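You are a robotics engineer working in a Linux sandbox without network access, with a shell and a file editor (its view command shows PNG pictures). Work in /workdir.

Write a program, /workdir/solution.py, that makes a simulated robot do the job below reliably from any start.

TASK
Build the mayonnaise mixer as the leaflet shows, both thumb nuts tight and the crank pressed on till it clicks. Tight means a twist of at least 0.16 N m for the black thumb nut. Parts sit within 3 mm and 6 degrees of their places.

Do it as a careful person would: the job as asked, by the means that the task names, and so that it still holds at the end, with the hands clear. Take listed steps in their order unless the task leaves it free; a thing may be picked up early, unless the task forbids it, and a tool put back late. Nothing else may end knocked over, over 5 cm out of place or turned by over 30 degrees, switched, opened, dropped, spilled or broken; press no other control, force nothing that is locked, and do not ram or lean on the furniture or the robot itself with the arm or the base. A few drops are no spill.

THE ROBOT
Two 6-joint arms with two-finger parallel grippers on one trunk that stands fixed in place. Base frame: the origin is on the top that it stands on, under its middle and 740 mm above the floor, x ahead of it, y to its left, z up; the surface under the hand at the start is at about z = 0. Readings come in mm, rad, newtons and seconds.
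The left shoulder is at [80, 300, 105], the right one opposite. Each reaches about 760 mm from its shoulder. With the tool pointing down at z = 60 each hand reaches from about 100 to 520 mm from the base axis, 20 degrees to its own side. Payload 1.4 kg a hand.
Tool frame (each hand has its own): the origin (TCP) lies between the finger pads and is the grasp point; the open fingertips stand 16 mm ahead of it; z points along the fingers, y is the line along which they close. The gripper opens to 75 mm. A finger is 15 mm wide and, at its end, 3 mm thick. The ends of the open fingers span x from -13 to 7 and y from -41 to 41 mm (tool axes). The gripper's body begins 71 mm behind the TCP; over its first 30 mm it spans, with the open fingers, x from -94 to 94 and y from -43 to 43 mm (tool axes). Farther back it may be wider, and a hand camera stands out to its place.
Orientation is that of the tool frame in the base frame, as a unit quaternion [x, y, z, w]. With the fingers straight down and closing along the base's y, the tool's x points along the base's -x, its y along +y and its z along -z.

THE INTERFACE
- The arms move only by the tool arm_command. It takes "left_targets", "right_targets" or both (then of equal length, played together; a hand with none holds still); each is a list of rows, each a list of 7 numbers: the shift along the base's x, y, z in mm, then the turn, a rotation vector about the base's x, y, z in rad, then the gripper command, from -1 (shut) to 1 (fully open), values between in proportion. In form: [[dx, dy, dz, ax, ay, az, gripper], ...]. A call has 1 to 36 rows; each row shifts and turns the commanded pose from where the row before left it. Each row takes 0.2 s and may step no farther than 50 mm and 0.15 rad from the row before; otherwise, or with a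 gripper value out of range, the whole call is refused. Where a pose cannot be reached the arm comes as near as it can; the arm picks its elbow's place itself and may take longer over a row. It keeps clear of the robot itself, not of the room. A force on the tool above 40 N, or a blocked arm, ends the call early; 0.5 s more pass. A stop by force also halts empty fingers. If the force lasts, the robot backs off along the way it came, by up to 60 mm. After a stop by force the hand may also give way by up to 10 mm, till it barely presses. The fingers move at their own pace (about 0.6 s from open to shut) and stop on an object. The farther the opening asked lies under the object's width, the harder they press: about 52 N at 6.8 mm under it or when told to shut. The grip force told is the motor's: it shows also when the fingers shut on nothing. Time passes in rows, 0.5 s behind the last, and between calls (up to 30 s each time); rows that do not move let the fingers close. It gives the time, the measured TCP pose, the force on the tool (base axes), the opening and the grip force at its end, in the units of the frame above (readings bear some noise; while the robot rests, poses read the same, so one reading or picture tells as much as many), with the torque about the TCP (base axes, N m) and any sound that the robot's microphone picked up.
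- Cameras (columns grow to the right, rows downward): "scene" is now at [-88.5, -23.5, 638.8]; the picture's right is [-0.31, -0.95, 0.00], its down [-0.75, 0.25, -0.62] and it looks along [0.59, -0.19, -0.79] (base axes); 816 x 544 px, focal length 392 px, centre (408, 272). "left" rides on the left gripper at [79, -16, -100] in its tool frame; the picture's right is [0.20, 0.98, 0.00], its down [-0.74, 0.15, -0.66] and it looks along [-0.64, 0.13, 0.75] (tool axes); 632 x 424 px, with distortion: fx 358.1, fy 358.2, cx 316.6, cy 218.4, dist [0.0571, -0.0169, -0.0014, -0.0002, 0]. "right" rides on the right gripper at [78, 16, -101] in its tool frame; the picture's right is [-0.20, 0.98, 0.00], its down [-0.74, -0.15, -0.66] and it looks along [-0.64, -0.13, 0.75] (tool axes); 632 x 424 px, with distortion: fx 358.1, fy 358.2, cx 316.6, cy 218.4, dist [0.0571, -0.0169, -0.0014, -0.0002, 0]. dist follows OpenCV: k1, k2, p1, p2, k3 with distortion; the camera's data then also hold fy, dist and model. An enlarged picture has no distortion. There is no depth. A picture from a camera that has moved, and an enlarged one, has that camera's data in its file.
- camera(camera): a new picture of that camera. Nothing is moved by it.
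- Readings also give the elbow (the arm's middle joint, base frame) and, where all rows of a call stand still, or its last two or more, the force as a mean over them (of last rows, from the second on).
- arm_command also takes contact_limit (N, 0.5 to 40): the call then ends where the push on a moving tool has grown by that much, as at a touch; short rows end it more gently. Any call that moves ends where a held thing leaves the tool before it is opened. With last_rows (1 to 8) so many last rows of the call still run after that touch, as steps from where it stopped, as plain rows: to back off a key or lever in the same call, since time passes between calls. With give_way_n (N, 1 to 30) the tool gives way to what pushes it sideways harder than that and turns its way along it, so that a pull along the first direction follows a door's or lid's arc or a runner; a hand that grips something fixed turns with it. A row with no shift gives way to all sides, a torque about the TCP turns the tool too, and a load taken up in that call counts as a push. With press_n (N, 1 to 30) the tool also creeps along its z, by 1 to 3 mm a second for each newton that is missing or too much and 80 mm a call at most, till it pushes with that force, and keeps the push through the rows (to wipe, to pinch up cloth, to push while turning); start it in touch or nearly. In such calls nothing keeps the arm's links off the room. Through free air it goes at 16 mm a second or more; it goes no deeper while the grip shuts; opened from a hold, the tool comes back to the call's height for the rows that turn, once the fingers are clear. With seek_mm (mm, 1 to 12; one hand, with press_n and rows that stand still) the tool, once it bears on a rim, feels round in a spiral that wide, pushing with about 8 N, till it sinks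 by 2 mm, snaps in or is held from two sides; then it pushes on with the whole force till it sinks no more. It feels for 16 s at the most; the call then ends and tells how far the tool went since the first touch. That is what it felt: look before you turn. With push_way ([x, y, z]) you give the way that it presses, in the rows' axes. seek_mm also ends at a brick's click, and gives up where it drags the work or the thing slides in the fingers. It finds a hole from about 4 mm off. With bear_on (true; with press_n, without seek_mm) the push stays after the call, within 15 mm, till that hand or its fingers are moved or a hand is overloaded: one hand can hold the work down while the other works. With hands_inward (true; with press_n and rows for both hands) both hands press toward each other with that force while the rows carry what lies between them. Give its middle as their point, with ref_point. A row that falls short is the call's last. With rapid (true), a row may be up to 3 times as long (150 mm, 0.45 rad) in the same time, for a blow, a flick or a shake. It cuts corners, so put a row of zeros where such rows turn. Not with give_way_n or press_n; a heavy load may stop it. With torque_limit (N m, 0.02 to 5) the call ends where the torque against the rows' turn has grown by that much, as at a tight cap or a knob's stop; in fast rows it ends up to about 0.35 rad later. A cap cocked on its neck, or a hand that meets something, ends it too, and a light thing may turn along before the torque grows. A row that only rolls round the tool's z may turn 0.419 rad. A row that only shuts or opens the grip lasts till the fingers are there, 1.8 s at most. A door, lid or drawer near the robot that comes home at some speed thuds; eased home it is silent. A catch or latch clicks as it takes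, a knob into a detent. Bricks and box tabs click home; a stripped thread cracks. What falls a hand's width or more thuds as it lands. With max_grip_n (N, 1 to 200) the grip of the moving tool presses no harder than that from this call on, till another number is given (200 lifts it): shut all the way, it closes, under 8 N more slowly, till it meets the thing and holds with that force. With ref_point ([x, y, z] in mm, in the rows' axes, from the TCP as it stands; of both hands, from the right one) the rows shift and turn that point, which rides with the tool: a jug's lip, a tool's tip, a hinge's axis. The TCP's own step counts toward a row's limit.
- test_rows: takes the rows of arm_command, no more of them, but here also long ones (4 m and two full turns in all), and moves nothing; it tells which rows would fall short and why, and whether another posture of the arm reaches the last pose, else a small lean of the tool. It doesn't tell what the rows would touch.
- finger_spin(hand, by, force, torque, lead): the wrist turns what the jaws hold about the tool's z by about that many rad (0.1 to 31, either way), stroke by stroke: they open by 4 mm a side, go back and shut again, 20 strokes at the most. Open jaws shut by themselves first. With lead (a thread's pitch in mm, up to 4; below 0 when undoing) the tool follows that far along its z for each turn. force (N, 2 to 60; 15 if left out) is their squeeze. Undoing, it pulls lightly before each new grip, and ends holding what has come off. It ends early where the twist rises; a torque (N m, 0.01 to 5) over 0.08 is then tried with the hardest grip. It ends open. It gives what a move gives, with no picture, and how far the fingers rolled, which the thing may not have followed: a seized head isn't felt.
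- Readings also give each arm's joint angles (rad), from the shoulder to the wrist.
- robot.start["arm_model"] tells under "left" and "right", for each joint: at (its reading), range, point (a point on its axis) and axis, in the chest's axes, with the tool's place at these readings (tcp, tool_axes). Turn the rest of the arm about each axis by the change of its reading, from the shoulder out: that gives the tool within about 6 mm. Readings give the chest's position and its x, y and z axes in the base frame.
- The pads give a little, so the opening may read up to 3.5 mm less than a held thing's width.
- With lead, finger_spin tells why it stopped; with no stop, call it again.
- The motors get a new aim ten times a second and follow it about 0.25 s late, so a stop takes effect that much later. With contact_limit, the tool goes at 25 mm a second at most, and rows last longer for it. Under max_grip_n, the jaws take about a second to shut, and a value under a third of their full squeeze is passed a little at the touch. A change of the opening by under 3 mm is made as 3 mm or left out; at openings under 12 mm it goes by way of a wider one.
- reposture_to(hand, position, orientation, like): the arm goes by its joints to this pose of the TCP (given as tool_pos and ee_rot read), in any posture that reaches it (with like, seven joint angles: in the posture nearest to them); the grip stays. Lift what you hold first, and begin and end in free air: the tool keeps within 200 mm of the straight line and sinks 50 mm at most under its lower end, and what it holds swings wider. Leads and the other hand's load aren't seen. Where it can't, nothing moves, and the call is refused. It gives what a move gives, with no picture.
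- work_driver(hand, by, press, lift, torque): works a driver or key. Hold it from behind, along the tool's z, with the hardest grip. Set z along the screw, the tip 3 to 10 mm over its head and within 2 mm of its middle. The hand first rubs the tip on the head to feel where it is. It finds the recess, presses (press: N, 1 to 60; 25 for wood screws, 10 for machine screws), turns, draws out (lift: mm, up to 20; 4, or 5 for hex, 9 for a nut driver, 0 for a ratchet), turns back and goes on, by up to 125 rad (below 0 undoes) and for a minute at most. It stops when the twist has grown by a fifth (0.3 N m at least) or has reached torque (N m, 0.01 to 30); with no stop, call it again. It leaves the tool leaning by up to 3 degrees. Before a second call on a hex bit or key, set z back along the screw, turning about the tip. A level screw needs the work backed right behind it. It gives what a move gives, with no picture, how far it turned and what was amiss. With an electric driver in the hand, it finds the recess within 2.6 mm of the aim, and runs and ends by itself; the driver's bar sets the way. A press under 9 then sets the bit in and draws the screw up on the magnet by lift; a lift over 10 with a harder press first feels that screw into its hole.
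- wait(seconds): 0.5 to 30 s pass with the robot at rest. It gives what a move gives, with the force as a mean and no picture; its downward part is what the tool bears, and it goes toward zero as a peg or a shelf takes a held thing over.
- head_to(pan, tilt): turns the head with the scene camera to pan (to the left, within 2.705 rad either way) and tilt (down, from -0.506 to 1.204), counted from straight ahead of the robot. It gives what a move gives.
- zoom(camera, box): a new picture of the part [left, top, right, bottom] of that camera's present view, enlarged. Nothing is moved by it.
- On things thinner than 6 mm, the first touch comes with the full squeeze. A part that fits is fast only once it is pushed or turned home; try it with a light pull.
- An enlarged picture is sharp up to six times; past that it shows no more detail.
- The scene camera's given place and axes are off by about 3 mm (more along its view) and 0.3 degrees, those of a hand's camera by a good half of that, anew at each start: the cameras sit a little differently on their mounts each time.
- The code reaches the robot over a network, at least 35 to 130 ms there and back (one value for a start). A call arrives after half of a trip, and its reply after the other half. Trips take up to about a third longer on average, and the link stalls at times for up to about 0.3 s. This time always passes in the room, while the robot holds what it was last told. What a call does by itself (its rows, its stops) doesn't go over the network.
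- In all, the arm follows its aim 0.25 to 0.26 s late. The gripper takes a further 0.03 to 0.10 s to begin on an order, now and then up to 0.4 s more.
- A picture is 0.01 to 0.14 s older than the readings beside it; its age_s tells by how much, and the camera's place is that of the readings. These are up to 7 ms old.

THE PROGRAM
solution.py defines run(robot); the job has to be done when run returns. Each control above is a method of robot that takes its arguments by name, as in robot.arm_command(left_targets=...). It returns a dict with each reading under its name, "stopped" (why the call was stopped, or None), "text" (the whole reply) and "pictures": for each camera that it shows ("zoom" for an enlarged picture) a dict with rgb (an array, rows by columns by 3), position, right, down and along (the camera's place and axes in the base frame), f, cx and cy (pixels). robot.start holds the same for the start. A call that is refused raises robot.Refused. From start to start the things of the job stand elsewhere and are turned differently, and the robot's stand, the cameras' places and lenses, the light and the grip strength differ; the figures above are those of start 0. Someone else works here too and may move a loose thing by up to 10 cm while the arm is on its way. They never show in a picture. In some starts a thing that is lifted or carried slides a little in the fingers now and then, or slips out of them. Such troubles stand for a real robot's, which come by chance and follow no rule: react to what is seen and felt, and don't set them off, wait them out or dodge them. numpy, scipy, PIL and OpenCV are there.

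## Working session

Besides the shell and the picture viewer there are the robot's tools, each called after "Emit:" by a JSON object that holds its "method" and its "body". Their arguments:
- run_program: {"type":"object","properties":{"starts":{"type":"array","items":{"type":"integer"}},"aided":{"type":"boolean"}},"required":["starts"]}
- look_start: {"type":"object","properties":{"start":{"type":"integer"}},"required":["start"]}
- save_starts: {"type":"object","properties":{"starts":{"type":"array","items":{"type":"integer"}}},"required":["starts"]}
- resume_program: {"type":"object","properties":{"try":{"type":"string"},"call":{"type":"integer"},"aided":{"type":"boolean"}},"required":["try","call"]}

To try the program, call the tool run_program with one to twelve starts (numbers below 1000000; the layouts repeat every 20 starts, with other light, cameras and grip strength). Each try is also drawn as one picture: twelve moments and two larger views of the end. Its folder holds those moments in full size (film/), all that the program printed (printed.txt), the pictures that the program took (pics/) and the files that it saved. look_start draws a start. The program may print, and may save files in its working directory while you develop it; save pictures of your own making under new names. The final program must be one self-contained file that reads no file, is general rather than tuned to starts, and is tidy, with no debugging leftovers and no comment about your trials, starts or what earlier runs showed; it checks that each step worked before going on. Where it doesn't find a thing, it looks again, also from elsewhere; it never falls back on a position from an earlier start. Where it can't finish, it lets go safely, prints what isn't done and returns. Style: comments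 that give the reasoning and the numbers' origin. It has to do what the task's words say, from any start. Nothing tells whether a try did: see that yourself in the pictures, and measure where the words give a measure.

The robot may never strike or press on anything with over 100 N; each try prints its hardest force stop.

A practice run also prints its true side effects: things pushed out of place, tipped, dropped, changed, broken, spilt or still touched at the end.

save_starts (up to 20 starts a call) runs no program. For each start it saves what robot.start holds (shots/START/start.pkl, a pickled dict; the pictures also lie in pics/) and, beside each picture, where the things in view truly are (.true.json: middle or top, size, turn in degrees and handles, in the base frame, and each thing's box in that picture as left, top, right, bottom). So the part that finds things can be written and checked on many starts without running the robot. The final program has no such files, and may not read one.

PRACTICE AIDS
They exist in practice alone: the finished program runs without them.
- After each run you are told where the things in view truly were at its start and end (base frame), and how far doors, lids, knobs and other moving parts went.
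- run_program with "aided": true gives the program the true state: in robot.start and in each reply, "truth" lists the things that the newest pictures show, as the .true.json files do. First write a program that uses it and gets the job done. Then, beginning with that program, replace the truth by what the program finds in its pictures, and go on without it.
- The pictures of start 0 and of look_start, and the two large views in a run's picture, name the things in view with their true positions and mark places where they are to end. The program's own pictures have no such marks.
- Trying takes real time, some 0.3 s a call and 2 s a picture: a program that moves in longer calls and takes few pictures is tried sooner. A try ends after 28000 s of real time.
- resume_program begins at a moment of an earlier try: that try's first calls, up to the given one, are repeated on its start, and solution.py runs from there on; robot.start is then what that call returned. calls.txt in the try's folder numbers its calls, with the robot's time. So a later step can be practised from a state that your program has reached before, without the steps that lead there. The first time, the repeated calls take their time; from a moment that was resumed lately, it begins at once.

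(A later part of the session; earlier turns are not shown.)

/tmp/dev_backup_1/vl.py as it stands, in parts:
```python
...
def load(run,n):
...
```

Emit:
{"method": "run_program", "body": {"starts": [312,313,314,315,316,317,318,319,320,321,322,323], "aided": true}}

```text
start 312: the program ran to its end; ended at 758 s after 320 calls; force stops 0; side effects: none; picture: runs/033_start312/film.png
truly, at the start (base frame, mm): mixer jar middle [488.0, 15.0, 65.0], turned -89.0 degrees; mixer bridge middle [499.0, -231.0, 26.0], turned -93.0 degrees; wire beater middle [360.0, -76.0, 76.0], turned 98.0 degrees; small gear middle [270.0, -415.0, 19.0], turned -90.0 degrees; wire beater middle [293.0, -5.0, 76.0], turned 71.0 degrees; small gear middle [281.0, -517.0, 19.0], turned -155.0 degrees; large gear middle [366.0, -485.0, 41.0], turned -162.0 degrees; gear strap middle [425.0, -245.0, 23.0], turned -90.0 degrees; oil funnel middle [500.0, -555.0, 49.0], turned -90.0 degrees; drip pin middle [500.0, -480.0, 50.0], turned -90.0 degrees; black thumb nut middle [216.0, -404.0, 13.0], turned 99.0 degrees; black thumb nut middle [362.0, -405.0, 20.0], turned -79.0 degrees; mixer crank middle [424.0, -391.0, 23.0], turned -161.0 degrees; red napkin middle [481.0, 226.0, 18.0], its own corners [[499.0, 219.0, 8.0], [533.0, 145.0, 10.0], [459.0, 111.0, 1.0], [379.0, 328.0, 1.0]], 33% lying open; blue peg tin middle [270.0, 290.0, 15.0], turned -90.0 degrees; clothes peg middle [260.0, 195.0, 6.0], turned -90.0 degrees
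truly, at the end (base frame, mm): mixer jar middle [304.0, -235.0, 79.0], turned -107.0 degrees; mixer bridge middle [513.0, -200.0, 36.0], turned -106.0 degrees; wire beater middle [360.0, -76.0, 76.0], turned 98.0 degrees; small gear middle [270.0, -415.0, 19.0], turned -90.0 degrees; wire beater middle [293.0, -5.0, 76.0], turned 71.0 degrees; small gear middle [281.0, -517.0, 19.0], turned -155.0 degrees; large gear middle [366.0, -485.0, 41.0], turned -162.0 degrees; gear strap middle [425.0, -245.0, 23.0], turned -90.0 degrees; oil funnel middle [500.0, -555.0, 49.0], turned -90.0 degrees; drip pin middle [500.0, -480.0, 50.0], turned -90.0 degrees; black thumb nut middle [216.0, -404.0, 13.0], turned 99.0 degrees; black thumb nut middle [362.0, -405.0, 20.0], turned -79.0 degrees; mixer crank middle [423.0, -391.0, 23.0], turned -161.0 degrees; red napkin middle [481.0, 226.0, 18.0], its own corners [[499.0, 219.0, 8.0], [533.0, 145.0, 10.0], [459.0, 111.0, 1.0], [379.0, 328.0, 1.0]], 33% lying open; blue peg tin middle [270.0, 290.0, 15.0], turned -90.0 degrees; clothes peg middle [260.0, 195.0, 6.0], turned -90.0 degrees
FAILED: the bridge can't be built in;

start 313: the program ran to its end; ended at 1353 s after 835 calls; force stops 0; side effects: none; picture: runs/033_start313/film.png
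truly, at the start (base frame, mm): mixer jar middle [455.0, 0.0, 65.0], turned -90.0 degrees; mixer bridge middle [499.0, -245.0, 26.0], turned -90.0 degrees; wire beater middle [345.0, 54.0, 76.0], turned 28.0 degrees; small gear middle [174.0, -436.0, 7.0], turned 37.0 degrees; wire beater middle [354.0, -20.0, 76.0], turned 153.0 degrees; small gear middle [257.0, -464.0, 19.0], turned 4.0 degrees; large gear middle [348.0, -499.0, 41.0], turned 89.0 degrees; gear strap middle [425.0, -245.0, 23.0], turned -90.0 degrees; oil funnel middle [470.0, -543.0, 49.0], turned 53.0 degrees; drip pin middle [500.0, -480.0, 50.0], turned -90.0 degrees; black thumb nut middle [270.0, -555.0, 20.0], turned -90.0 degrees; black thumb nut middle [475.0, -386.0, 20.0], turned -27.0 degrees; mixer crank middle [438.0, -450.0, 23.0], turned -109.0 degrees; red napkin middle [481.0, 226.0, 18.0], its own corners [[499.0, 219.0, 8.0], [533.0, 145.0, 10.0], [459.0, 111.0, 1.0], [379.0, 328.0, 1.0]], 33% lying open; blue peg tin middle [270.0, 290.0, 15.0], turned -90.0 degrees; clothes peg middle [260.0, 195.0, 6.0], turned -90.0 degrees
truly, at the end (base frame, mm): mixer jar middle [306.0, -234.0, 79.0], turned -92.0 degrees; mixer bridge middle [294.0, -255.0, 154.0], turned -90.0 degrees; wire beater middle [305.0, -215.0, 104.0], turned 0.0 degrees; small gear middle [305.0, -215.0, 159.0], turned 129.0 degrees; wire beater middle [305.0, -253.0, 104.0], turned 119.0 degrees; small gear middle [305.0, -254.0, 159.0], turned 55.0 degrees; large gear middle [305.0, -302.0, 180.0], turned 118.0 degrees; gear strap middle [391.0, -255.0, 15.0], turned -92.0 degrees; oil funnel middle [267.0, -234.0, 179.0], turned -30.0 degrees; drip pin middle [267.0, -234.0, 203.0], turned -152.0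 degrees; black thumb nut middle [270.0, -555.0, 20.0], turned -90.0 degrees; black thumb nut middle [475.0, -386.0, 20.0], turned -27.0 degrees; mixer crank middle [305.0, -321.0, 215.0], turned -90.0 degrees; red napkin middle [481.0, 226.0, 18.0], its own corners [[499.0, 219.0, 8.0], [533.0, 145.0, 10.0], [459.0, 111.0, 1.0], [379.0, 328.0, 1.0]], 33% lying open; blue peg tin middle [270.0, 290.0, 15.0], turned -90.0 degrees; clothes peg middle [260.0, 195.0, 6.0], turned -90.0 degrees
FAILED: the strap can't be built in;

start 314: the program ran to its end; ended at 833 s after 346 calls; force stops 0; side effects: none; picture: runs/033_start314/film.png
truly, at the start (base frame, mm): mixer jar middle [440.0, 23.0, 65.0], turned 127.0 degrees; mixer bridge middle [499.0, -245.0, 26.0], turned -90.0 degrees; wire beater middle [323.0, 21.0, 76.0], turned 163.0 degrees; small gear middle [200.0, -450.0, 7.0], turned -160.0 degrees; wire beater middle [290.0, -40.0, 76.0], turned -90.0 degrees; small gear middle [279.0, -539.0, 19.0], turned -14.0 degrees; large gear middle [350.0, -440.0, 41.0], turned -90.0 degrees; gear strap middle [425.0, -245.0, 23.0], turned -90.0 degrees; oil funnel middle [406.0, -556.0, 49.0], turned -9.0 degrees; drip pin middle [500.0, -480.0, 50.0], turned -90.0 degrees; black thumb nut middle [258.0, -604.0, 12.0], turned -120.0 degrees; black thumb nut middle [328.0, -501.0, 20.0], turned 89.0 degrees; mixer crank middle [444.0, -408.0, 23.0], turned -113.0 degrees; red napkin middle [481.0, 226.0, 18.0], its own corners [[499.0, 219.0, 8.0], [533.0, 145.0, 10.0], [459.0, 111.0, 1.0], [379.0, 328.0, 1.0]], 33% lying open; blue peg tin middle [270.0, 290.0, 15.0], turned -90.0 degrees; clothes peg middle [260.0, 195.0, 6.0],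 turned -90.0 degrees
truly, at the end (base frame, mm): mixer jar middle [305.0, -235.0, 79.0], turned 15.0 degrees; mixer bridge middle [431.0, -166.0, 30.0], turned -51.0 degrees; wire beater middle [323.0, 21.0, 76.0], turned 163.0 degrees; small gear middle [200.0, -450.0, 7.0], turned -160.0 degrees; wire beater middle [290.0, -40.0, 76.0], turned -90.0 degrees; small gear middle [279.0, -539.0, 19.0], turned -14.0 degrees; large gear middle [350.0, -440.0, 41.0], turned -90.0 degrees; gear strap middle [423.0, -243.0, 23.0], turned -93.0 degrees; oil funnel middle [406.0, -556.0, 49.0], turned -9.0 degrees; drip pin middle [500.0, -480.0, 50.0], turned -90.0 degrees; black thumb nut middle [258.0, -604.0, 12.0], turned -120.0 degrees; black thumb nut middle [328.0, -501.0, 20.0], turned 89.0 degrees; mixer crank middle [444.0, -408.0, 23.0], turned -113.0 degrees; red napkin middle [481.0, 226.0, 18.0], its own corners [[499.0, 219.0, 8.0], [533.0, 145.0, 10.0], [459.0, 111.0, 1.0], [379.0, 328.0, 1.0]], 33% lying open; blue peg tin middle [270.0, 290.0, 15.0], turned -90.0 degrees; clothes peg middle [260.0, 195.0, 6.0], turned -90.0 degrees
FAILED: the bridge can't be built in;

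start 315: the program ran to its end; ended at 1593 s after 1005 calls; force stops 0; side effects: none; picture: runs/033_start315/film.png
truly, at the start (base frame, mm): mixer jar middle [415.0, -4.0, 65.0], turned -67.0 degrees; mixer bridge middle [499.0, -245.0, 26.0], turned -90.0 degrees; wire beater middle [290.0, 40.0, 76.0], turned -90.0 degrees; small gear middle [211.0, -424.0, 14.0], turned 71.0 degrees; wire beater middle [290.0, -40.0, 76.0], turned -90.0 degrees; small gear middle [264.0, -541.0, 19.0], turned -113.0 degrees; large gear middle [393.0, -435.0, 41.0], turned 79.0 degrees; gear strap middle [425.0, -245.0, 23.0], turned -90.0 degrees; oil funnel middle [513.0, -557.0, 49.0], turned -36.0 degrees; drip pin middle [500.0, -480.0, 50.0], turned -90.0 degrees; black thumb nut middle [272.0, -604.0, 12.0], turned -122.0 degrees; black thumb nut middle [337.0, -522.0, 20.0], turned 124.0 degrees; mixer crank middle [404.0, -514.0, 23.0], turned -20.0 degrees; red napkin middle [481.0, 226.0, 18.0], its own corners [[499.0, 219.0, 8.0], [533.0, 145.0, 10.0], [459.0, 111.0, 1.0], [379.0, 328.0, 1.0]], 33% lying open; blue peg tin middle [270.0, 290.0, 15.0], turned -90.0 degrees; clothes peg middle [260.0, 195.0, 6.0], turned -90.0 degrees
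truly, at the end (base frame, mm): mixer jar middle [305.0, -234.0, 79.0], turned -80.0 degrees; mixer bridge middle [295.0, -255.0, 154.0], turned -90.0 degrees; wire beater middle [306.0, -216.0, 104.0], turned -135.0 degrees; small gear middle [305.0, -216.0, 159.0], turned 174.0 degrees; wire beater middle [305.0, -254.0, 104.0], turned -118.0 degrees; small gear middle [305.0, -254.0, 159.0], turned -44.0 degrees; large gear middle [305.0, -303.0, 180.0], turned 85.0 degrees; gear strap middle [306.0, -254.0, 171.0], turned -90.0 degrees; oil funnel middle [268.0, -235.0, 179.0], turned 50.0 degrees; drip pin middle [266.0, -236.0, 203.0], turned -174.0 degrees; black thumb nut middle [307.0, -556.0, 20.0], turned -100.0 degrees; black thumb nut middle [401.0, -296.0, 20.0], turned 33.0 degrees; mixer crank middle [306.0, -321.0, 215.0], turned -89.0 degrees; red napkin middle [481.0, 226.0, 18.0], its own corners [[499.0, 219.0, 8.0], [533.0, 145.0, 10.0], [459.0, 111.0, 1.0], [379.0, 328.0, 1.0]], 33% lying open; blue peg tin middle [270.0, 290.0, 15.0], turned -90.0 degrees; clothes peg middle [260.0, 195.0, 6.0], turned -90.0 degrees
FAILED: the left thumb nut can't be built in; FAILED: the right thumb nut can't be built in;

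start 316: the program ran to its end; ended at 686 s after 295 calls; force stops 0; side effects: none; picture: runs/033_start316/film.png
truly, at the start (base frame, mm): mixer jar middle [412.0, 11.0, 65.0], turned 147.0 degrees; mixer bridge middle [499.0, -245.0, 26.0], turned -90.0 degrees; wire beater middle [290.0, 40.0, 76.0], turned -90.0 degrees; small gear middle [179.0, -409.0, 7.0], turned 122.0 degrees; wire beater middle [290.0, -40.0, 76.0], turned -90.0 degrees; small gear middle [250.0, -450.0, 19.0], turned -47.0 degrees; large gear middle [346.0, -469.0, 41.0], turned -94.0 degrees; gear strap middle [425.0, -245.0, 23.0], turned -90.0 degrees; oil funnel middle [455.0, -543.0, 49.0], turned 169.0 degrees; drip pin middle [500.0, -480.0, 50.0], turned -90.0 degrees; black thumb nut middle [256.0, -606.0, 11.0], turned 80.0 degrees; black thumb nut middle [352.0, -534.0, 20.0], turned 152.0 degrees; mixer crank middle [503.0, -406.0, 23.0], turned 52.0 degrees; red napkin middle [481.0, 226.0, 18.0], its own corners [[499.0, 219.0, 8.0], [533.0, 145.0, 10.0], [459.0, 111.0, 1.0], [379.0, 328.0, 1.0]], 33% lying open; blue peg tin middle [270.0, 290.0, 15.0], turned -90.0 degrees; yellow t-shirt middle [341.0, -732.0, 32.0], its own corners (two of the hem, then the upper outer ends) [[345.0, -811.0, 1.0], [337.0, -739.0, 1.0], [439.0, -683.0, 1.0], [264.0, -787.0, 1.0]], the middle of its top edge [363.0, -648.0, 5.0], 21% lying open
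truly, at the end (base frame, mm): mixer jar middle [304.0, -234.0, 79.0], turned 135.0 degrees; mixer bridge middle [452.0, -256.0, 38.0], turned -102.0 degrees; wire beater middle [290.0, 40.0, 76.0], turned -90.0 degrees; small gear middle [179.0, -409.0, 7.0], turned 122.0 degrees; wire beater middle [290.0, -40.0, 76.0], turned -90.0 degrees; small gear middle [250.0, -450.0, 19.0], turned -47.0 degrees; large gear middle [346.0, -469.0, 41.0], turned -94.0 degrees; gear strap middle [426.0, -245.0, 23.0], turned -90.0 degrees; oil funnel middle [455.0, -543.0, 49.0], turned 169.0 degrees; drip pin middle [500.0, -480.0, 50.0], turned -90.0 degrees; black thumb nut middle [256.0, -606.0, 11.0], turned 80.0 degrees; black thumb nut middle [352.0, -534.0, 20.0], turned 152.0 degrees; mixer crank middle [503.0, -406.0, 23.0], turned 52.0 degrees; red napkin middle [481.0, 226.0, 18.0], its own corners [[499.0, 219.0, 8.0], [533.0, 145.0, 10.0], [459.0, 111.0, 1.0], [379.0, 328.0, 1.0]], 33% lying open; blue peg tin middle [270.0, 290.0, 15.0], turned -90.0 degrees; clothes peg middle [260.0, 195.0, 6.0], turned -90.0 degrees
FAILED: the bridge can't be built in;

start 317: the program ran to its end; ended at 2208 s after 1171 calls; force stops 0; side effects: none; picture: runs/033_start317/film.png
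truly, at the start (base frame, mm): mixer jar middle [403.0, -42.0, 65.0], turned -48.0 degrees; mixer bridge middle [499.0, -245.0, 26.0], turned -90.0 degrees; wire beater middle [290.0, 40.0, 76.0], turned -90.0 degrees; small gear middle [247.0, -429.0, 19.0], turned 52.0 degrees; wire beater middle [290.0, -40.0, 76.0], turned -90.0 degrees; small gear middle [258.0, -518.0, 19.0], turned -160.0 degrees; large gear middle [409.0, -430.0, 41.0], turned 167.0 degrees; gear strap middle [425.0, -245.0, 23.0], turned -90.0 degrees; oil funnel middle [500.0, -555.0, 49.0], turned -90.0 degrees; drip pin middle [500.0, -480.0, 50.0], turned -90.0 degrees; black thumb nut middle [191.0, -422.0, 8.0], turned 72.0 degrees; black thumb nut middle [334.0, -524.0, 20.0], turned 109.0 degrees; mixer crank middle [413.0, -513.0, 23.0], turned 86.0 degrees; red napkin middle [481.0, 226.0, 18.0], its own corners [[499.0, 219.0, 8.0], [533.0, 145.0, 10.0], [459.0, 111.0, 1.0], [379.0, 328.0, 1.0]], 33% lying open; blue peg tin middle [270.0, 290.0, 15.0], turned -90.0 degrees; clothes peg middle [260.0, 195.0, 6.0], turned -90.0 degrees
truly, at the end (base frame, mm): mixer jar middle [306.0, -235.0, 79.0], turned -9.0 degrees; mixer bridge middle [294.0, -255.0, 154.0], turned -90.0 degrees; wire beater middle [305.0, -215.0, 104.0], turned -135.0 degrees; small gear middle [305.0, -216.0, 159.0], turned 113.0 degrees; wire beater middle [305.0, -254.0, 104.0], turned -119.0 degrees; small gear middle [305.0, -254.0, 159.0], turned -102.0 degrees; large gear middle [304.0, -303.0, 180.0], turned 168.0 degrees; gear strap middle [305.0, -256.0, 171.0], turned -90.0 degrees; oil funnel middle [467.0, -536.0, 36.0], turned -117.0 degrees; drip pin middle [500.0, -480.0, 50.0],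 turned -90.0 degrees; black thumb nut middle [305.0, -350.0, 182.0], turned -149.0 degrees; black thumb nut middle [305.0, -160.0, 182.0], turned -95.0 degrees; mixer crank middle [304.0, -321.0, 215.0], turned -90.0 degrees; red napkin middle [481.0, 226.0, 18.0], its own corners [[499.0, 219.0, 8.0], [533.0, 145.0, 10.0], [459.0, 111.0, 1.0], [379.0, 328.0, 1.0]], 33% lying open; blue peg tin middle [270.0, 290.0, 15.0], turned -90.0 degrees; clothes peg middle [260.0, 195.0, 6.0], turned -90.0 degrees
FAILED: the funnel can't be built in;

start 318: the program ran to its end; ended at 740 s after 309 calls; force stops 0; side effects: none; picture: runs/033_start318/film.png
truly, at the start (base frame, mm): mixer jar middle [520.0, 37.0, 65.0], turned -80.0 degrees; mixer bridge middle [499.0, -245.0, 26.0], turned -90.0 degrees; wire beater middle [365.0, 28.0, 76.0], turned 60.0 degrees; small gear middle [204.0, -447.0, 7.0], turned 155.0 degrees; wire beater middle [290.0, -40.0, 76.0], turned -90.0 degrees; small gear middle [279.0, -465.0, 19.0], turned 178.0 degrees; large gear middle [369.0, -454.0, 41.0], turned 158.0 degrees; gear strap middle [425.0, -245.0, 23.0], turned -90.0 degrees; oil funnel middle [500.0, -555.0, 49.0], turned -90.0 degrees; drip pin middle [500.0, -480.0, 50.0], turned -90.0 degrees; black thumb nut middle [310.0, -572.0, 20.0], turned 100.0 degrees; black thumb nut middle [414.0, -561.0, 20.0], turned -163.0 degrees; mixer crank middle [459.0, -453.0, 23.0], turned 75.0 degrees; red napkin middle [481.0, 226.0, 18.0], its own corners [[499.0, 219.0, 8.0], [533.0, 145.0, 10.0], [459.0, 111.0, 1.0], [379.0, 328.0, 1.0]], 33% lying open; blue peg tin middle [270.0, 290.0, 15.0], turned -90.0 degrees; clothes peg middle [260.0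, 195.0, 6.0], turned -90.0 degrees
truly, at the end (base frame, mm): mixer jar middle [304.0, -236.0, 79.0], turned -100.0 degrees; mixer bridge middle [472.0, -272.0, 33.0], turned -93.0 degrees; wire beater middle [365.0, 28.0, 76.0], turned 60.0 degrees; small gear middle [204.0, -447.0, 7.0], turned 155.0 degrees; wire beater middle [290.0, -40.0, 76.0], turned -90.0 degrees; small gear middle [279.0, -465.0, 19.0], turned 178.0 degrees; large gear middle [369.0, -454.0, 41.0], turned 158.0 degrees; gear strap middle [426.0, -245.0, 23.0], turned -90.0 degrees; oil funnel middle [500.0, -555.0, 49.0], turned -90.0 degrees; drip pin middle [500.0, -480.0, 50.0], turned -90.0 degrees; black thumb nut middle [310.0, -572.0, 20.0], turned 100.0 degrees; black thumb nut middle [414.0, -561.0, 20.0], turned -163.0 degrees; mixer crank middle [459.0, -453.0, 23.0], turned 75.0 degrees; red napkin middle [481.0, 226.0, 18.0], its own corners [[499.0, 219.0, 8.0], [533.0, 145.0, 10.0], [459.0, 111.0, 1.0], [379.0, 328.0, 1.0]], 33% lying open; blue peg tin middle [270.0, 290.0, 15.0], turned -90.0 degrees; clothes peg middle [260.0, 195.0, 6.0], turned -90.0 degrees
FAILED: the bridge can't be built in;

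start 319: the program ran to its end; ended at 1474 s after 807 calls; force stops 0; side effects: none; picture: runs/033_start319/film.png
truly, at the start (base frame, mm): mixer jar middle [392.0, 8.0, 65.0], turned -2.0 degrees; mixer bridge middle [499.0, -245.0, 26.0], turned -90.0 degrees; wire beater middle [290.0, 40.0, 76.0], turned -90.0 degrees; small gear middle [239.0, -412.0, 19.0], turned 125.0 degrees; wire beater middle [461.0, -83.0, 76.0], turned -178.0 degrees; small gear middle [183.0, -447.0, 7.0], turned 176.0 degrees; large gear middle [355.0, -489.0, 41.0], turned -136.0 degrees; gear strap middle [425.0, -245.0, 23.0], turned -90.0 degrees; oil funnel middle [442.0, -498.0, 49.0], turned -171.0 degrees; drip pin middle [500.0, -480.0, 50.0], turned -90.0 degrees; black thumb nut middle [277.0, -534.0, 20.0], turned 69.0 degrees; black thumb nut middle [335.0, -555.0, 20.0], turned -90.0 degrees; mixer crank middle [456.0, -428.0, 23.0], turned -35.0 degrees; red napkin middle [481.0, 226.0, 18.0], its own corners [[499.0, 219.0, 8.0], [533.0, 145.0, 10.0], [459.0, 111.0, 1.0], [379.0, 328.0, 1.0]], 33% lying open; blue peg tin middle [270.0, 290.0, 15.0], turned -90.0 degrees; clothes peg middle [260.0, 195.0, 6.0], turned -90.0 degrees
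truly, at the end (base frame, mm): mixer jar middle [306.0, -235.0, 79.0], turned -30.0 degrees; mixer bridge middle [294.0, -255.0, 154.0], turned -90.0 degrees; wire beater middle [305.0, -216.0, 104.0], turned -136.0 degrees; small gear middle [304.0, -215.0, 159.0], turned -175.0 degrees; wire beater middle [305.0, -253.0, 104.0], turned -166.0 degrees; small gear middle [305.0, -253.0, 159.0], turned -87.0 degrees; large gear middle [304.0, -303.0, 180.0], turned -108.0 degrees; gear strap middle [383.0, -230.0, 15.0], turned -91.0 degrees; oil funnel middle [384.0, -296.0, 34.0], turned -80.0 degrees; drip pin middle [500.0, -480.0, 50.0], turned -90.0 degrees; black thumb nut middle [277.0, -534.0, 20.0], turned 69.0 degrees; black thumb nut middle [335.0, -555.0, 20.0], turned -90.0 degrees; mixer crank middle [304.0, -321.0, 215.0], turned -90.0 degrees; red napkin middle [481.0, 226.0, 18.0], its own corners [[499.0, 219.0, 8.0], [533.0, 145.0, 10.0], [459.0, 111.0, 1.0], [379.0, 328.0, 1.0]], 33% lying open; blue peg tin middle [270.0, 290.0, 15.0], turned -90.0 degrees; clothes peg middle [260.0, 195.0, 6.0], turned -90.0 degrees
FAILED: the strap can't be built in; FAILED: the funnel can't be built in;

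start 320: the program ran to its end; ended at 756 s after 308 calls; force stops 0; side effects: none; picture: runs/033_start320/film.png
truly, at the start (base frame, mm): mixer jar middle [424.0, -22.0, 65.0], turned 27.0 degrees; mixer bridge middle [499.0, -245.0, 26.0], turned -90.0 degrees; wire beater middle [290.0, 40.0, 76.0], turned -90.0 degrees; small gear middle [285.0, -541.0, 19.0], turned -51.0 degrees; wire beater middle [368.0, 41.0, 29.0], turned -43.0 degrees; small gear middle [180.0, -378.0, 7.0], turned -60.0 degrees; large gear middle [396.0, -432.0, 41.0], turned 38.0 degrees; gear strap middle [425.0, -245.0, 23.0], turned -90.0 degrees; oil funnel middle [384.0, -549.0, 49.0], turned 66.0 degrees; drip pin middle [500.0, -480.0, 50.0], turned -90.0 degrees; black thumb nut middle [277.0, -605.0, 13.0], turned 117.0 degrees; black thumb nut middle [447.0, -517.0, 20.0], turned -174.0 degrees; mixer crank middle [517.0, -407.0, 23.0], turned 12.0 degrees; red napkin middle [481.0, 226.0, 18.0], its own corners [[499.0, 219.0, 8.0], [533.0, 145.0, 10.0], [459.0, 111.0, 1.0], [379.0, 328.0, 1.0]], 33% lying open; blue peg tin middle [270.0, 290.0, 15.0], turned -90.0 degrees; clothes peg middle [260.0, 195.0, 6.0], turned -90.0 degrees
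truly, at the end (base frame, mm): mixer jar middle [305.0, -234.0, 79.0], turned -41.0 degrees; mixer bridge middle [439.0, -245.0, 26.0], turned -104.0 degrees; wire beater middle [290.0, 40.0, 76.0], turned -90.0 degrees; small gear middle [285.0, -541.0, 19.0], turned -51.0 degrees; wire beater middle [368.0, 41.0, 29.0], turned -43.0 degrees; small gear middle [180.0, -378.0, 7.0], turned -60.0 degrees; large gear middle [396.0, -432.0, 41.0], turned 38.0 degrees; gear strap middle [438.0, -244.0, 23.0], turned -81.0 degrees; oil funnel middle [384.0, -549.0, 49.0], turned 66.0 degrees; drip pin middle [500.0, -480.0, 50.0], turned -90.0 degrees; black thumb nut middle [277.0, -605.0, 13.0], turned 117.0 degrees; black thumb nut middle [447.0, -517.0, 20.0], turned -174.0 degrees; mixer crank middle [517.0, -407.0, 23.0], turned 12.0 degrees; red napkin middle [481.0, 226.0, 18.0], its own corners [[499.0, 219.0, 8.0], [533.0, 145.0, 10.0], [459.0, 111.0, 1.0], [379.0, 328.0, 1.0]], 33% lying open; blue peg tin middle [270.0, 290.0, 15.0], turned -90.0 degrees; clothes peg middle [260.0, 195.0, 6.0], turned -90.0 degrees
FAILED: the bridge can't be built in;

start 321: the program ran to its end; ended at 1541 s after 932 calls; force stops 0; side effects: none; picture: runs/033_start321/film.png
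truly, at the start (base frame, mm): mixer jar middle [530.0, 31.0, 65.0], turned 97.0 degrees; mixer bridge middle [499.0, -245.0, 26.0], turned -90.0 degrees; wire beater middle [369.0, 5.0, 76.0], turned 94.0 degrees; small gear middle [270.0, -415.0, 19.0], turned -90.0 degrees; wire beater middle [412.0, -95.0, 76.0], turned 10.0 degrees; small gear middle [208.0, -450.0, 13.0], turned 110.0 degrees; large gear middle [350.0, -440.0, 41.0], turned -90.0 degrees; gear strap middle [425.0, -245.0, 23.0], turned -90.0 degrees; oil funnel middle [446.0, -522.0, 49.0], turned 116.0 degrees; drip pin middle [500.0, -480.0, 50.0], turned -90.0 degrees; black thumb nut middle [264.0, -528.0, 20.0], turned -54.0 degrees; black thumb nut middle [330.0, -520.0, 20.0], turned -103.0 degrees; mixer crank middle [435.0, -423.0, 23.0], turned 157.0 degrees; red napkin middle [481.0, 226.0, 18.0], its own corners [[499.0, 219.0, 8.0], [533.0, 145.0, 10.0], [459.0, 111.0, 1.0], [379.0, 328.0, 1.0]], 33% lying open; blue peg tin middle [270.0, 290.0, 15.0], turned -90.0 degrees; clothes peg middle [260.0, 195.0, 6.0], turned -90.0 degrees
truly, at the end (base frame, mm): mixer jar middle [306.0, -235.0, 79.0], turned 78.0 degrees; mixer bridge middle [294.0, -255.0, 154.0], turned -90.0 degrees; wire beater middle [305.0, -254.0, 104.0], turned 64.0 degrees; small gear middle [305.0, -255.0, 159.0], turned -59.0 degrees; wire beater middle [305.0, -215.0, 104.0], turned 15.0 degrees; small gear middle [305.0, -215.0, 159.0], turned -139.0 degrees; large gear middle [304.0, -303.0, 180.0], turned -62.0 degrees; gear strap middle [412.0, -253.0, 23.0], turned -93.0 degrees; oil funnel middle [266.0, -235.0, 179.0], turned -175.0 degrees; drip pin middle [307.0, -233.0, 36.0], turned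 74.0 degrees; black thumb nut middle [264.0, -528.0, 20.0], turned -54.0 degrees; black thumb nut middle [330.0, -520.0, 20.0], turned -103.0 degrees; mixer crank middle [304.0, -321.0, 215.0], turned -90.0 degrees; red napkin middle [481.0, 226.0, 18.0], its own corners [[499.0, 219.0, 8.0], [533.0, 145.0, 10.0], [459.0, 111.0, 1.0], [379.0, 328.0, 1.0]], 33% lying open; blue peg tin middle [270.0, 290.0, 15.0], turned -90.0 degrees; clothes peg middle [260.0, 195.0, 6.0], turned -90.0 degrees
FAILED: the strap can't be built in; FAILED: the drip pin can't be built in;

start 322: the program ran to its end; ended at 767 s after 314 calls; force stops 0; side effects: none; picture: runs/033_start322/film.png
truly, at the start (base frame, mm): mixer jar middle [469.0, 35.0, 65.0], turned -115.0 degrees; mixer bridge middle [499.0, -245.0, 26.0], turned -90.0 degrees; wire beater middle [340.0, 35.0, 76.0], turned -121.0 degrees; small gear middle [325.0, -603.0, 15.0], turned 173.0 degrees; wire beater middle [290.0, -40.0, 76.0], turned -90.0 degrees; small gear middle [198.0, -398.0, 7.0], turned 87.0 degrees; large gear middle [356.0, -462.0, 41.0], turned 8.0 degrees; gear strap middle [425.0, -245.0, 23.0], turned -90.0 degrees; oil funnel middle [446.0, -539.0, 49.0], turned 19.0 degrees; drip pin middle [500.0, -480.0, 50.0], turned -90.0 degrees; black thumb nut middle [277.0, -500.0, 20.0], turned -96.0 degrees; black thumb nut middle [423.0, -398.0, 20.0], turned 106.0 degrees; mixer crank middle [488.0, -416.0, 23.0], turned 53.0 degrees; red napkin middle [481.0, 226.0, 18.0], its own corners [[499.0, 219.0, 8.0], [533.0, 145.0, 10.0], [459.0, 111.0, 1.0], [379.0, 328.0, 1.0]], 33% lying open; blue peg tin middle [270.0, 290.0, 15.0], turned -90.0 degrees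; clothes peg middle [260.0, 195.0, 6.0], turned -90.0 degrees
truly, at the end (base frame, mm): mixer jar middle [306.0, -234.0, 79.0], turned -137.0 degrees; mixer bridge middle [526.0, -233.0, 26.0], turned -89.0 degrees; wire beater middle [340.0, 35.0, 76.0], turned -121.0 degrees; small gear middle [325.0, -603.0, 15.0], turned 173.0 degrees; wire beater middle [290.0, -40.0, 76.0], turned -90.0 degrees; small gear middle [198.0, -398.0, 7.0], turned 87.0 degrees; large gear middle [356.0, -462.0, 41.0], turned 8.0 degrees; gear strap middle [425.0, -245.0, 23.0], turned -90.0 degrees; oil funnel middle [446.0, -539.0, 49.0], turned 19.0 degrees; drip pin middle [500.0, -480.0, 50.0], turned -90.0 degrees; black thumb nut middle [277.0, -500.0, 20.0], turned -96.0 degrees; black thumb nut middle [423.0, -398.0, 20.0], turned 106.0 degrees; mixer crank middle [488.0, -416.0, 23.0], turned 53.0 degrees; red napkin middle [481.0, 226.0, 18.0], its own corners [[499.0, 219.0, 8.0], [533.0, 145.0, 10.0], [459.0, 111.0, 1.0], [379.0, 328.0, 1.0]], 33% lying open; blue peg tin middle [270.0, 290.0, 15.0], turned -90.0 degrees; clothes peg middle [260.0, 195.0, 6.0], turned -90.0 degrees
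FAILED: the bridge can't be built in;

start 323: the program ran to its end; ended at 2018 s after 1010 calls; force stops 0; side effects: none; picture: runs/033_start323/film.png
truly, at the start (base frame, mm): mixer jar middle [424.0, 21.0, 65.0], turned -70.0 degrees; mixer bridge middle [499.0, -245.0, 26.0], turned -90.0 degrees; wire beater middle [290.0, 40.0, 76.0], turned -90.0 degrees; small gear middle [193.0, -406.0, 7.0], turned -84.0 degrees; wire beater middle [485.0, -96.0, 76.0], turned 31.0 degrees; small gear middle [271.0, -445.0, 19.0], turned 40.0 degrees; large gear middle [497.0, -410.0, 41.0], turned 131.0 degrees; gear strap middle [425.0, -245.0, 23.0], turned -90.0 degrees; oil funnel middle [435.0, -518.0, 49.0], turned 32.0 degrees; drip pin middle [500.0, -480.0, 50.0], turned -90.0 degrees; black thumb nut middle [207.0, -458.0, 8.0], turned -129.0 degrees; black thumb nut middle [410.0, -451.0, 20.0], turned 111.0 degrees; mixer crank middle [339.0, -489.0, 23.0], turned -76.0 degrees; red napkin middle [481.0, 226.0, 18.0], its own corners [[499.0, 219.0, 8.0], [533.0, 145.0, 10.0], [459.0, 111.0, 1.0], [379.0, 328.0, 1.0]], 33% lying open; blue peg tin middle [270.0, 290.0, 15.0], turned -90.0 degrees; clothes peg middle [260.0, 195.0, 6.0], turned -90.0 degrees
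truly, at the end (base frame, mm): mixer jar middle [306.0, -235.0, 79.0], turned -108.0 degrees; mixer bridge middle [294.0, -255.0, 154.0], turned -90.0 degrees; wire beater middle [305.0, -217.0, 104.0], turned -138.0 degrees; small gear middle [305.0, -254.0, 159.0], turned 14.0 degrees; wire beater middle [305.0, -254.0, 104.0], turned 31.0 degrees; small gear middle [305.0, -217.0, 159.0], turned 96.0 degrees; large gear middle [305.0, -303.0, 180.0], turned 154.0 degrees; gear strap middle [305.0, -256.0, 171.0], turned -90.0 degrees; oil funnel middle [385.0, -332.0, 35.0], turned 56.0 degrees; drip pin middle [500.0, -480.0, 50.0], turned -90.0 degrees; black thumb nut middle [207.0, -458.0, 8.0], turned -129.0 degrees; black thumb nut middle [410.0, -451.0, 20.0], turned 111.0 degrees; mixer crank middle [304.0, -322.0, 215.0], turned -91.0 degrees; red napkin middle [481.0, 226.0, 18.0], its own corners [[499.0, 219.0, 8.0], [533.0, 145.0, 10.0], [459.0, 111.0, 1.0], [379.0, 328.0, 1.0]], 33% lying open; blue peg tin middle [270.0, 290.0, 15.0], turned -90.0 degrees; clothes peg middle [260.0, 195.0, 6.0], turned -90.0 degrees
FAILED: the strap can't be built in; FAILED: the funnel can't be built in;
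```

```bash
cd /workdir/runs; for d in 033_*; do echo "--- $d"; grep -E "^(DROP|FAILED|OK|[a-z ]+: )" $d/log.txt | grep -v "was stopped: dropped" | cut -c1-90 | uniq -c | awk '{$1=($1>1?$1"x":""); print}' | tr '\n' '|' | sed 's/OK [a-z ]*: *|/./g; s/| */|/g'; echo; done; python - <<'EOF'
import pickle
t=pickle.load(open('/workdir/runs/033_start312/truth.pkl','rb')); k=sorted(t)[-1]; print(t[k][:2])
EOF
```

```text
--- 033_start312
 DROP jar: row 4 from [464. -50. 184.]|. DROP bridge: row 14 from [ 489. -298. 500.]|3x bridge: the bridge isn't to be found|FAILED: the bridge can't be built in|
--- 033_start313
 . . . . . . . DROP strap: row 7 from [ 376. -250. 239.]|3x strap: the strap can't be taken as it lies|FAILED: the strap can't be built in|DROP crank: row 16 from [ 353. -277. 244.]|. DROP funnel: row 8 from [ 444. -379. 232.]|. DROP drip pin: row 13 from [ 452. -363. 247.]|.
--- 033_start314
 DROP jar: row 13 from [ 365. -246. 217.]|. DROP bridge: row 17 from [ 295. -256. 219.]|3x bridge: the bridge isn't to be found|FAILED: the bridge can't be built in|
--- 033_start315
 . . . . . . . DROP strap: row 10 from [ 323. -256. 236.]|. DROP left thumb nut: row 19 from [ 367. -248. 225.]|3x left thumb nut: the left thumb nut isn't where it was|FAILED: the left thumb nut can't be built in|DROP right thumb nut: row 6 from [ 333. -509. 159.]|3x right thumb nut: the right thumb nut isn't where it was|FAILED: the right thumb nut can't be built in|DROP crank: row 21 from [ 338. -291. 246.]|. DROP funnel: row 14 from [ 370. -275. 267.]|. DROP drip pin: row 9 from [ 444. -330. 243.]|.
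--- 033_start316
 DROP jar: row 4 from [413. -60. 148.]|. DROP bridge: row 23 from [ 291. -259. 220.]|bridge: the bridge isn't where it was|2x bridge: the bridge isn't to be found|FAILED: the bridge can't be built in|
--- 033_start317
 . . . . . . . DROP strap: row 7 from [ 410. -253. 166.]|. DROP left thumb nut: row 22 from [ 371. -259. 216.]|. DROP right thumb nut: row 21 from [ 300. -357. 215.]|. DROP crank: row 8 from [ 349. -460. 260.]|. DROP funnel: row 5 from [ 498. -488. 227.]|3x funnel: the funnel isn't to be found|FAILED: the funnel can't be built in|
--- 033_start318
 DROP jar: row 6 from [488. -74. 172.]|. DROP bridge: row 18 from [ 291. -257. 221.]|3x bridge: the bridge isn't to be found|FAILED: the bridge can't be built in|
--- 033_start319
 . bridge: the bridge isn't where it was|. . . . . . DROP strap: row 18 from [ 305. -256. 230.]|3x strap: the strap can't be taken as it lies|FAILED: the strap can't be built in|DROP crank: row 8 from [ 413. -203. 213.]|. DROP funnel: row 19 from [ 277. -241. 255.]|3x funnel: the funnel isn't to be found|FAILED: the funnel can't be built in|
--- 033_start320
 DROP jar: row 9 from [ 373. -242. 211.]|. DROP bridge: row 16 from [ 296. -261. 223.]|3x bridge: the bridge isn't to be found|FAILED: the bridge can't be built in|
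--- 033_start321
 . . . . . . . DROP strap: row 10 from [ 370. -260. 225.]|3x strap: the strap can't be taken as it lies|FAILED: the strap can't be built in|DROP crank: row 16 from [ 349. -291. 264.]|. DROP funnel: row 6 from [ 446. -524. 157.]|. DROP drip pin: row 20 from [ 266. -234. 274.]|3x drip pin: the drip pin isn't to be found|FAILED: the drip pin can't be built in|
--- 033_start322
 DROP jar: row 5 from [462. -43. 191.]|. DROP bridge: row 7 from [ 402. -239. 245.]|3x bridge: the bridge isn't to be found|FAILED: the bridge can't be built in|
--- 033_start323
 . . . . . . . DROP strap: row 18 from [ 311. -253. 235.]|3x strap: the strap isn't to be found|FAILED: the strap can't be built in|DROP crank: row 9 from [ 447. -134. 150.]|crank: the right arm was stopped: stopped in row 12 (right hand): the held thing left the|. DROP funnel: row 17 from [ 404. -329. 251.]|3x funnel: the funnel isn't to be found|FAILED: the funnel can't be built in|
[{'name': 'mixer jar', 'centre': [304.0, -235.0, 79.0], 'size': [104.0, 104.0, 105.0], 'yaw': -107.0, 'tilt': 0, 'foot_top_z': [26.0, 131.0]}, {'name': 'mixer bridge', 'centre': [513.0, -200.0, 36.0], 'size': [214.0, 74.0, 28.0], 'yaw': -106.0, 'tilt': 130, 'foot_top_z': [-1.0, 73.0]}]
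```

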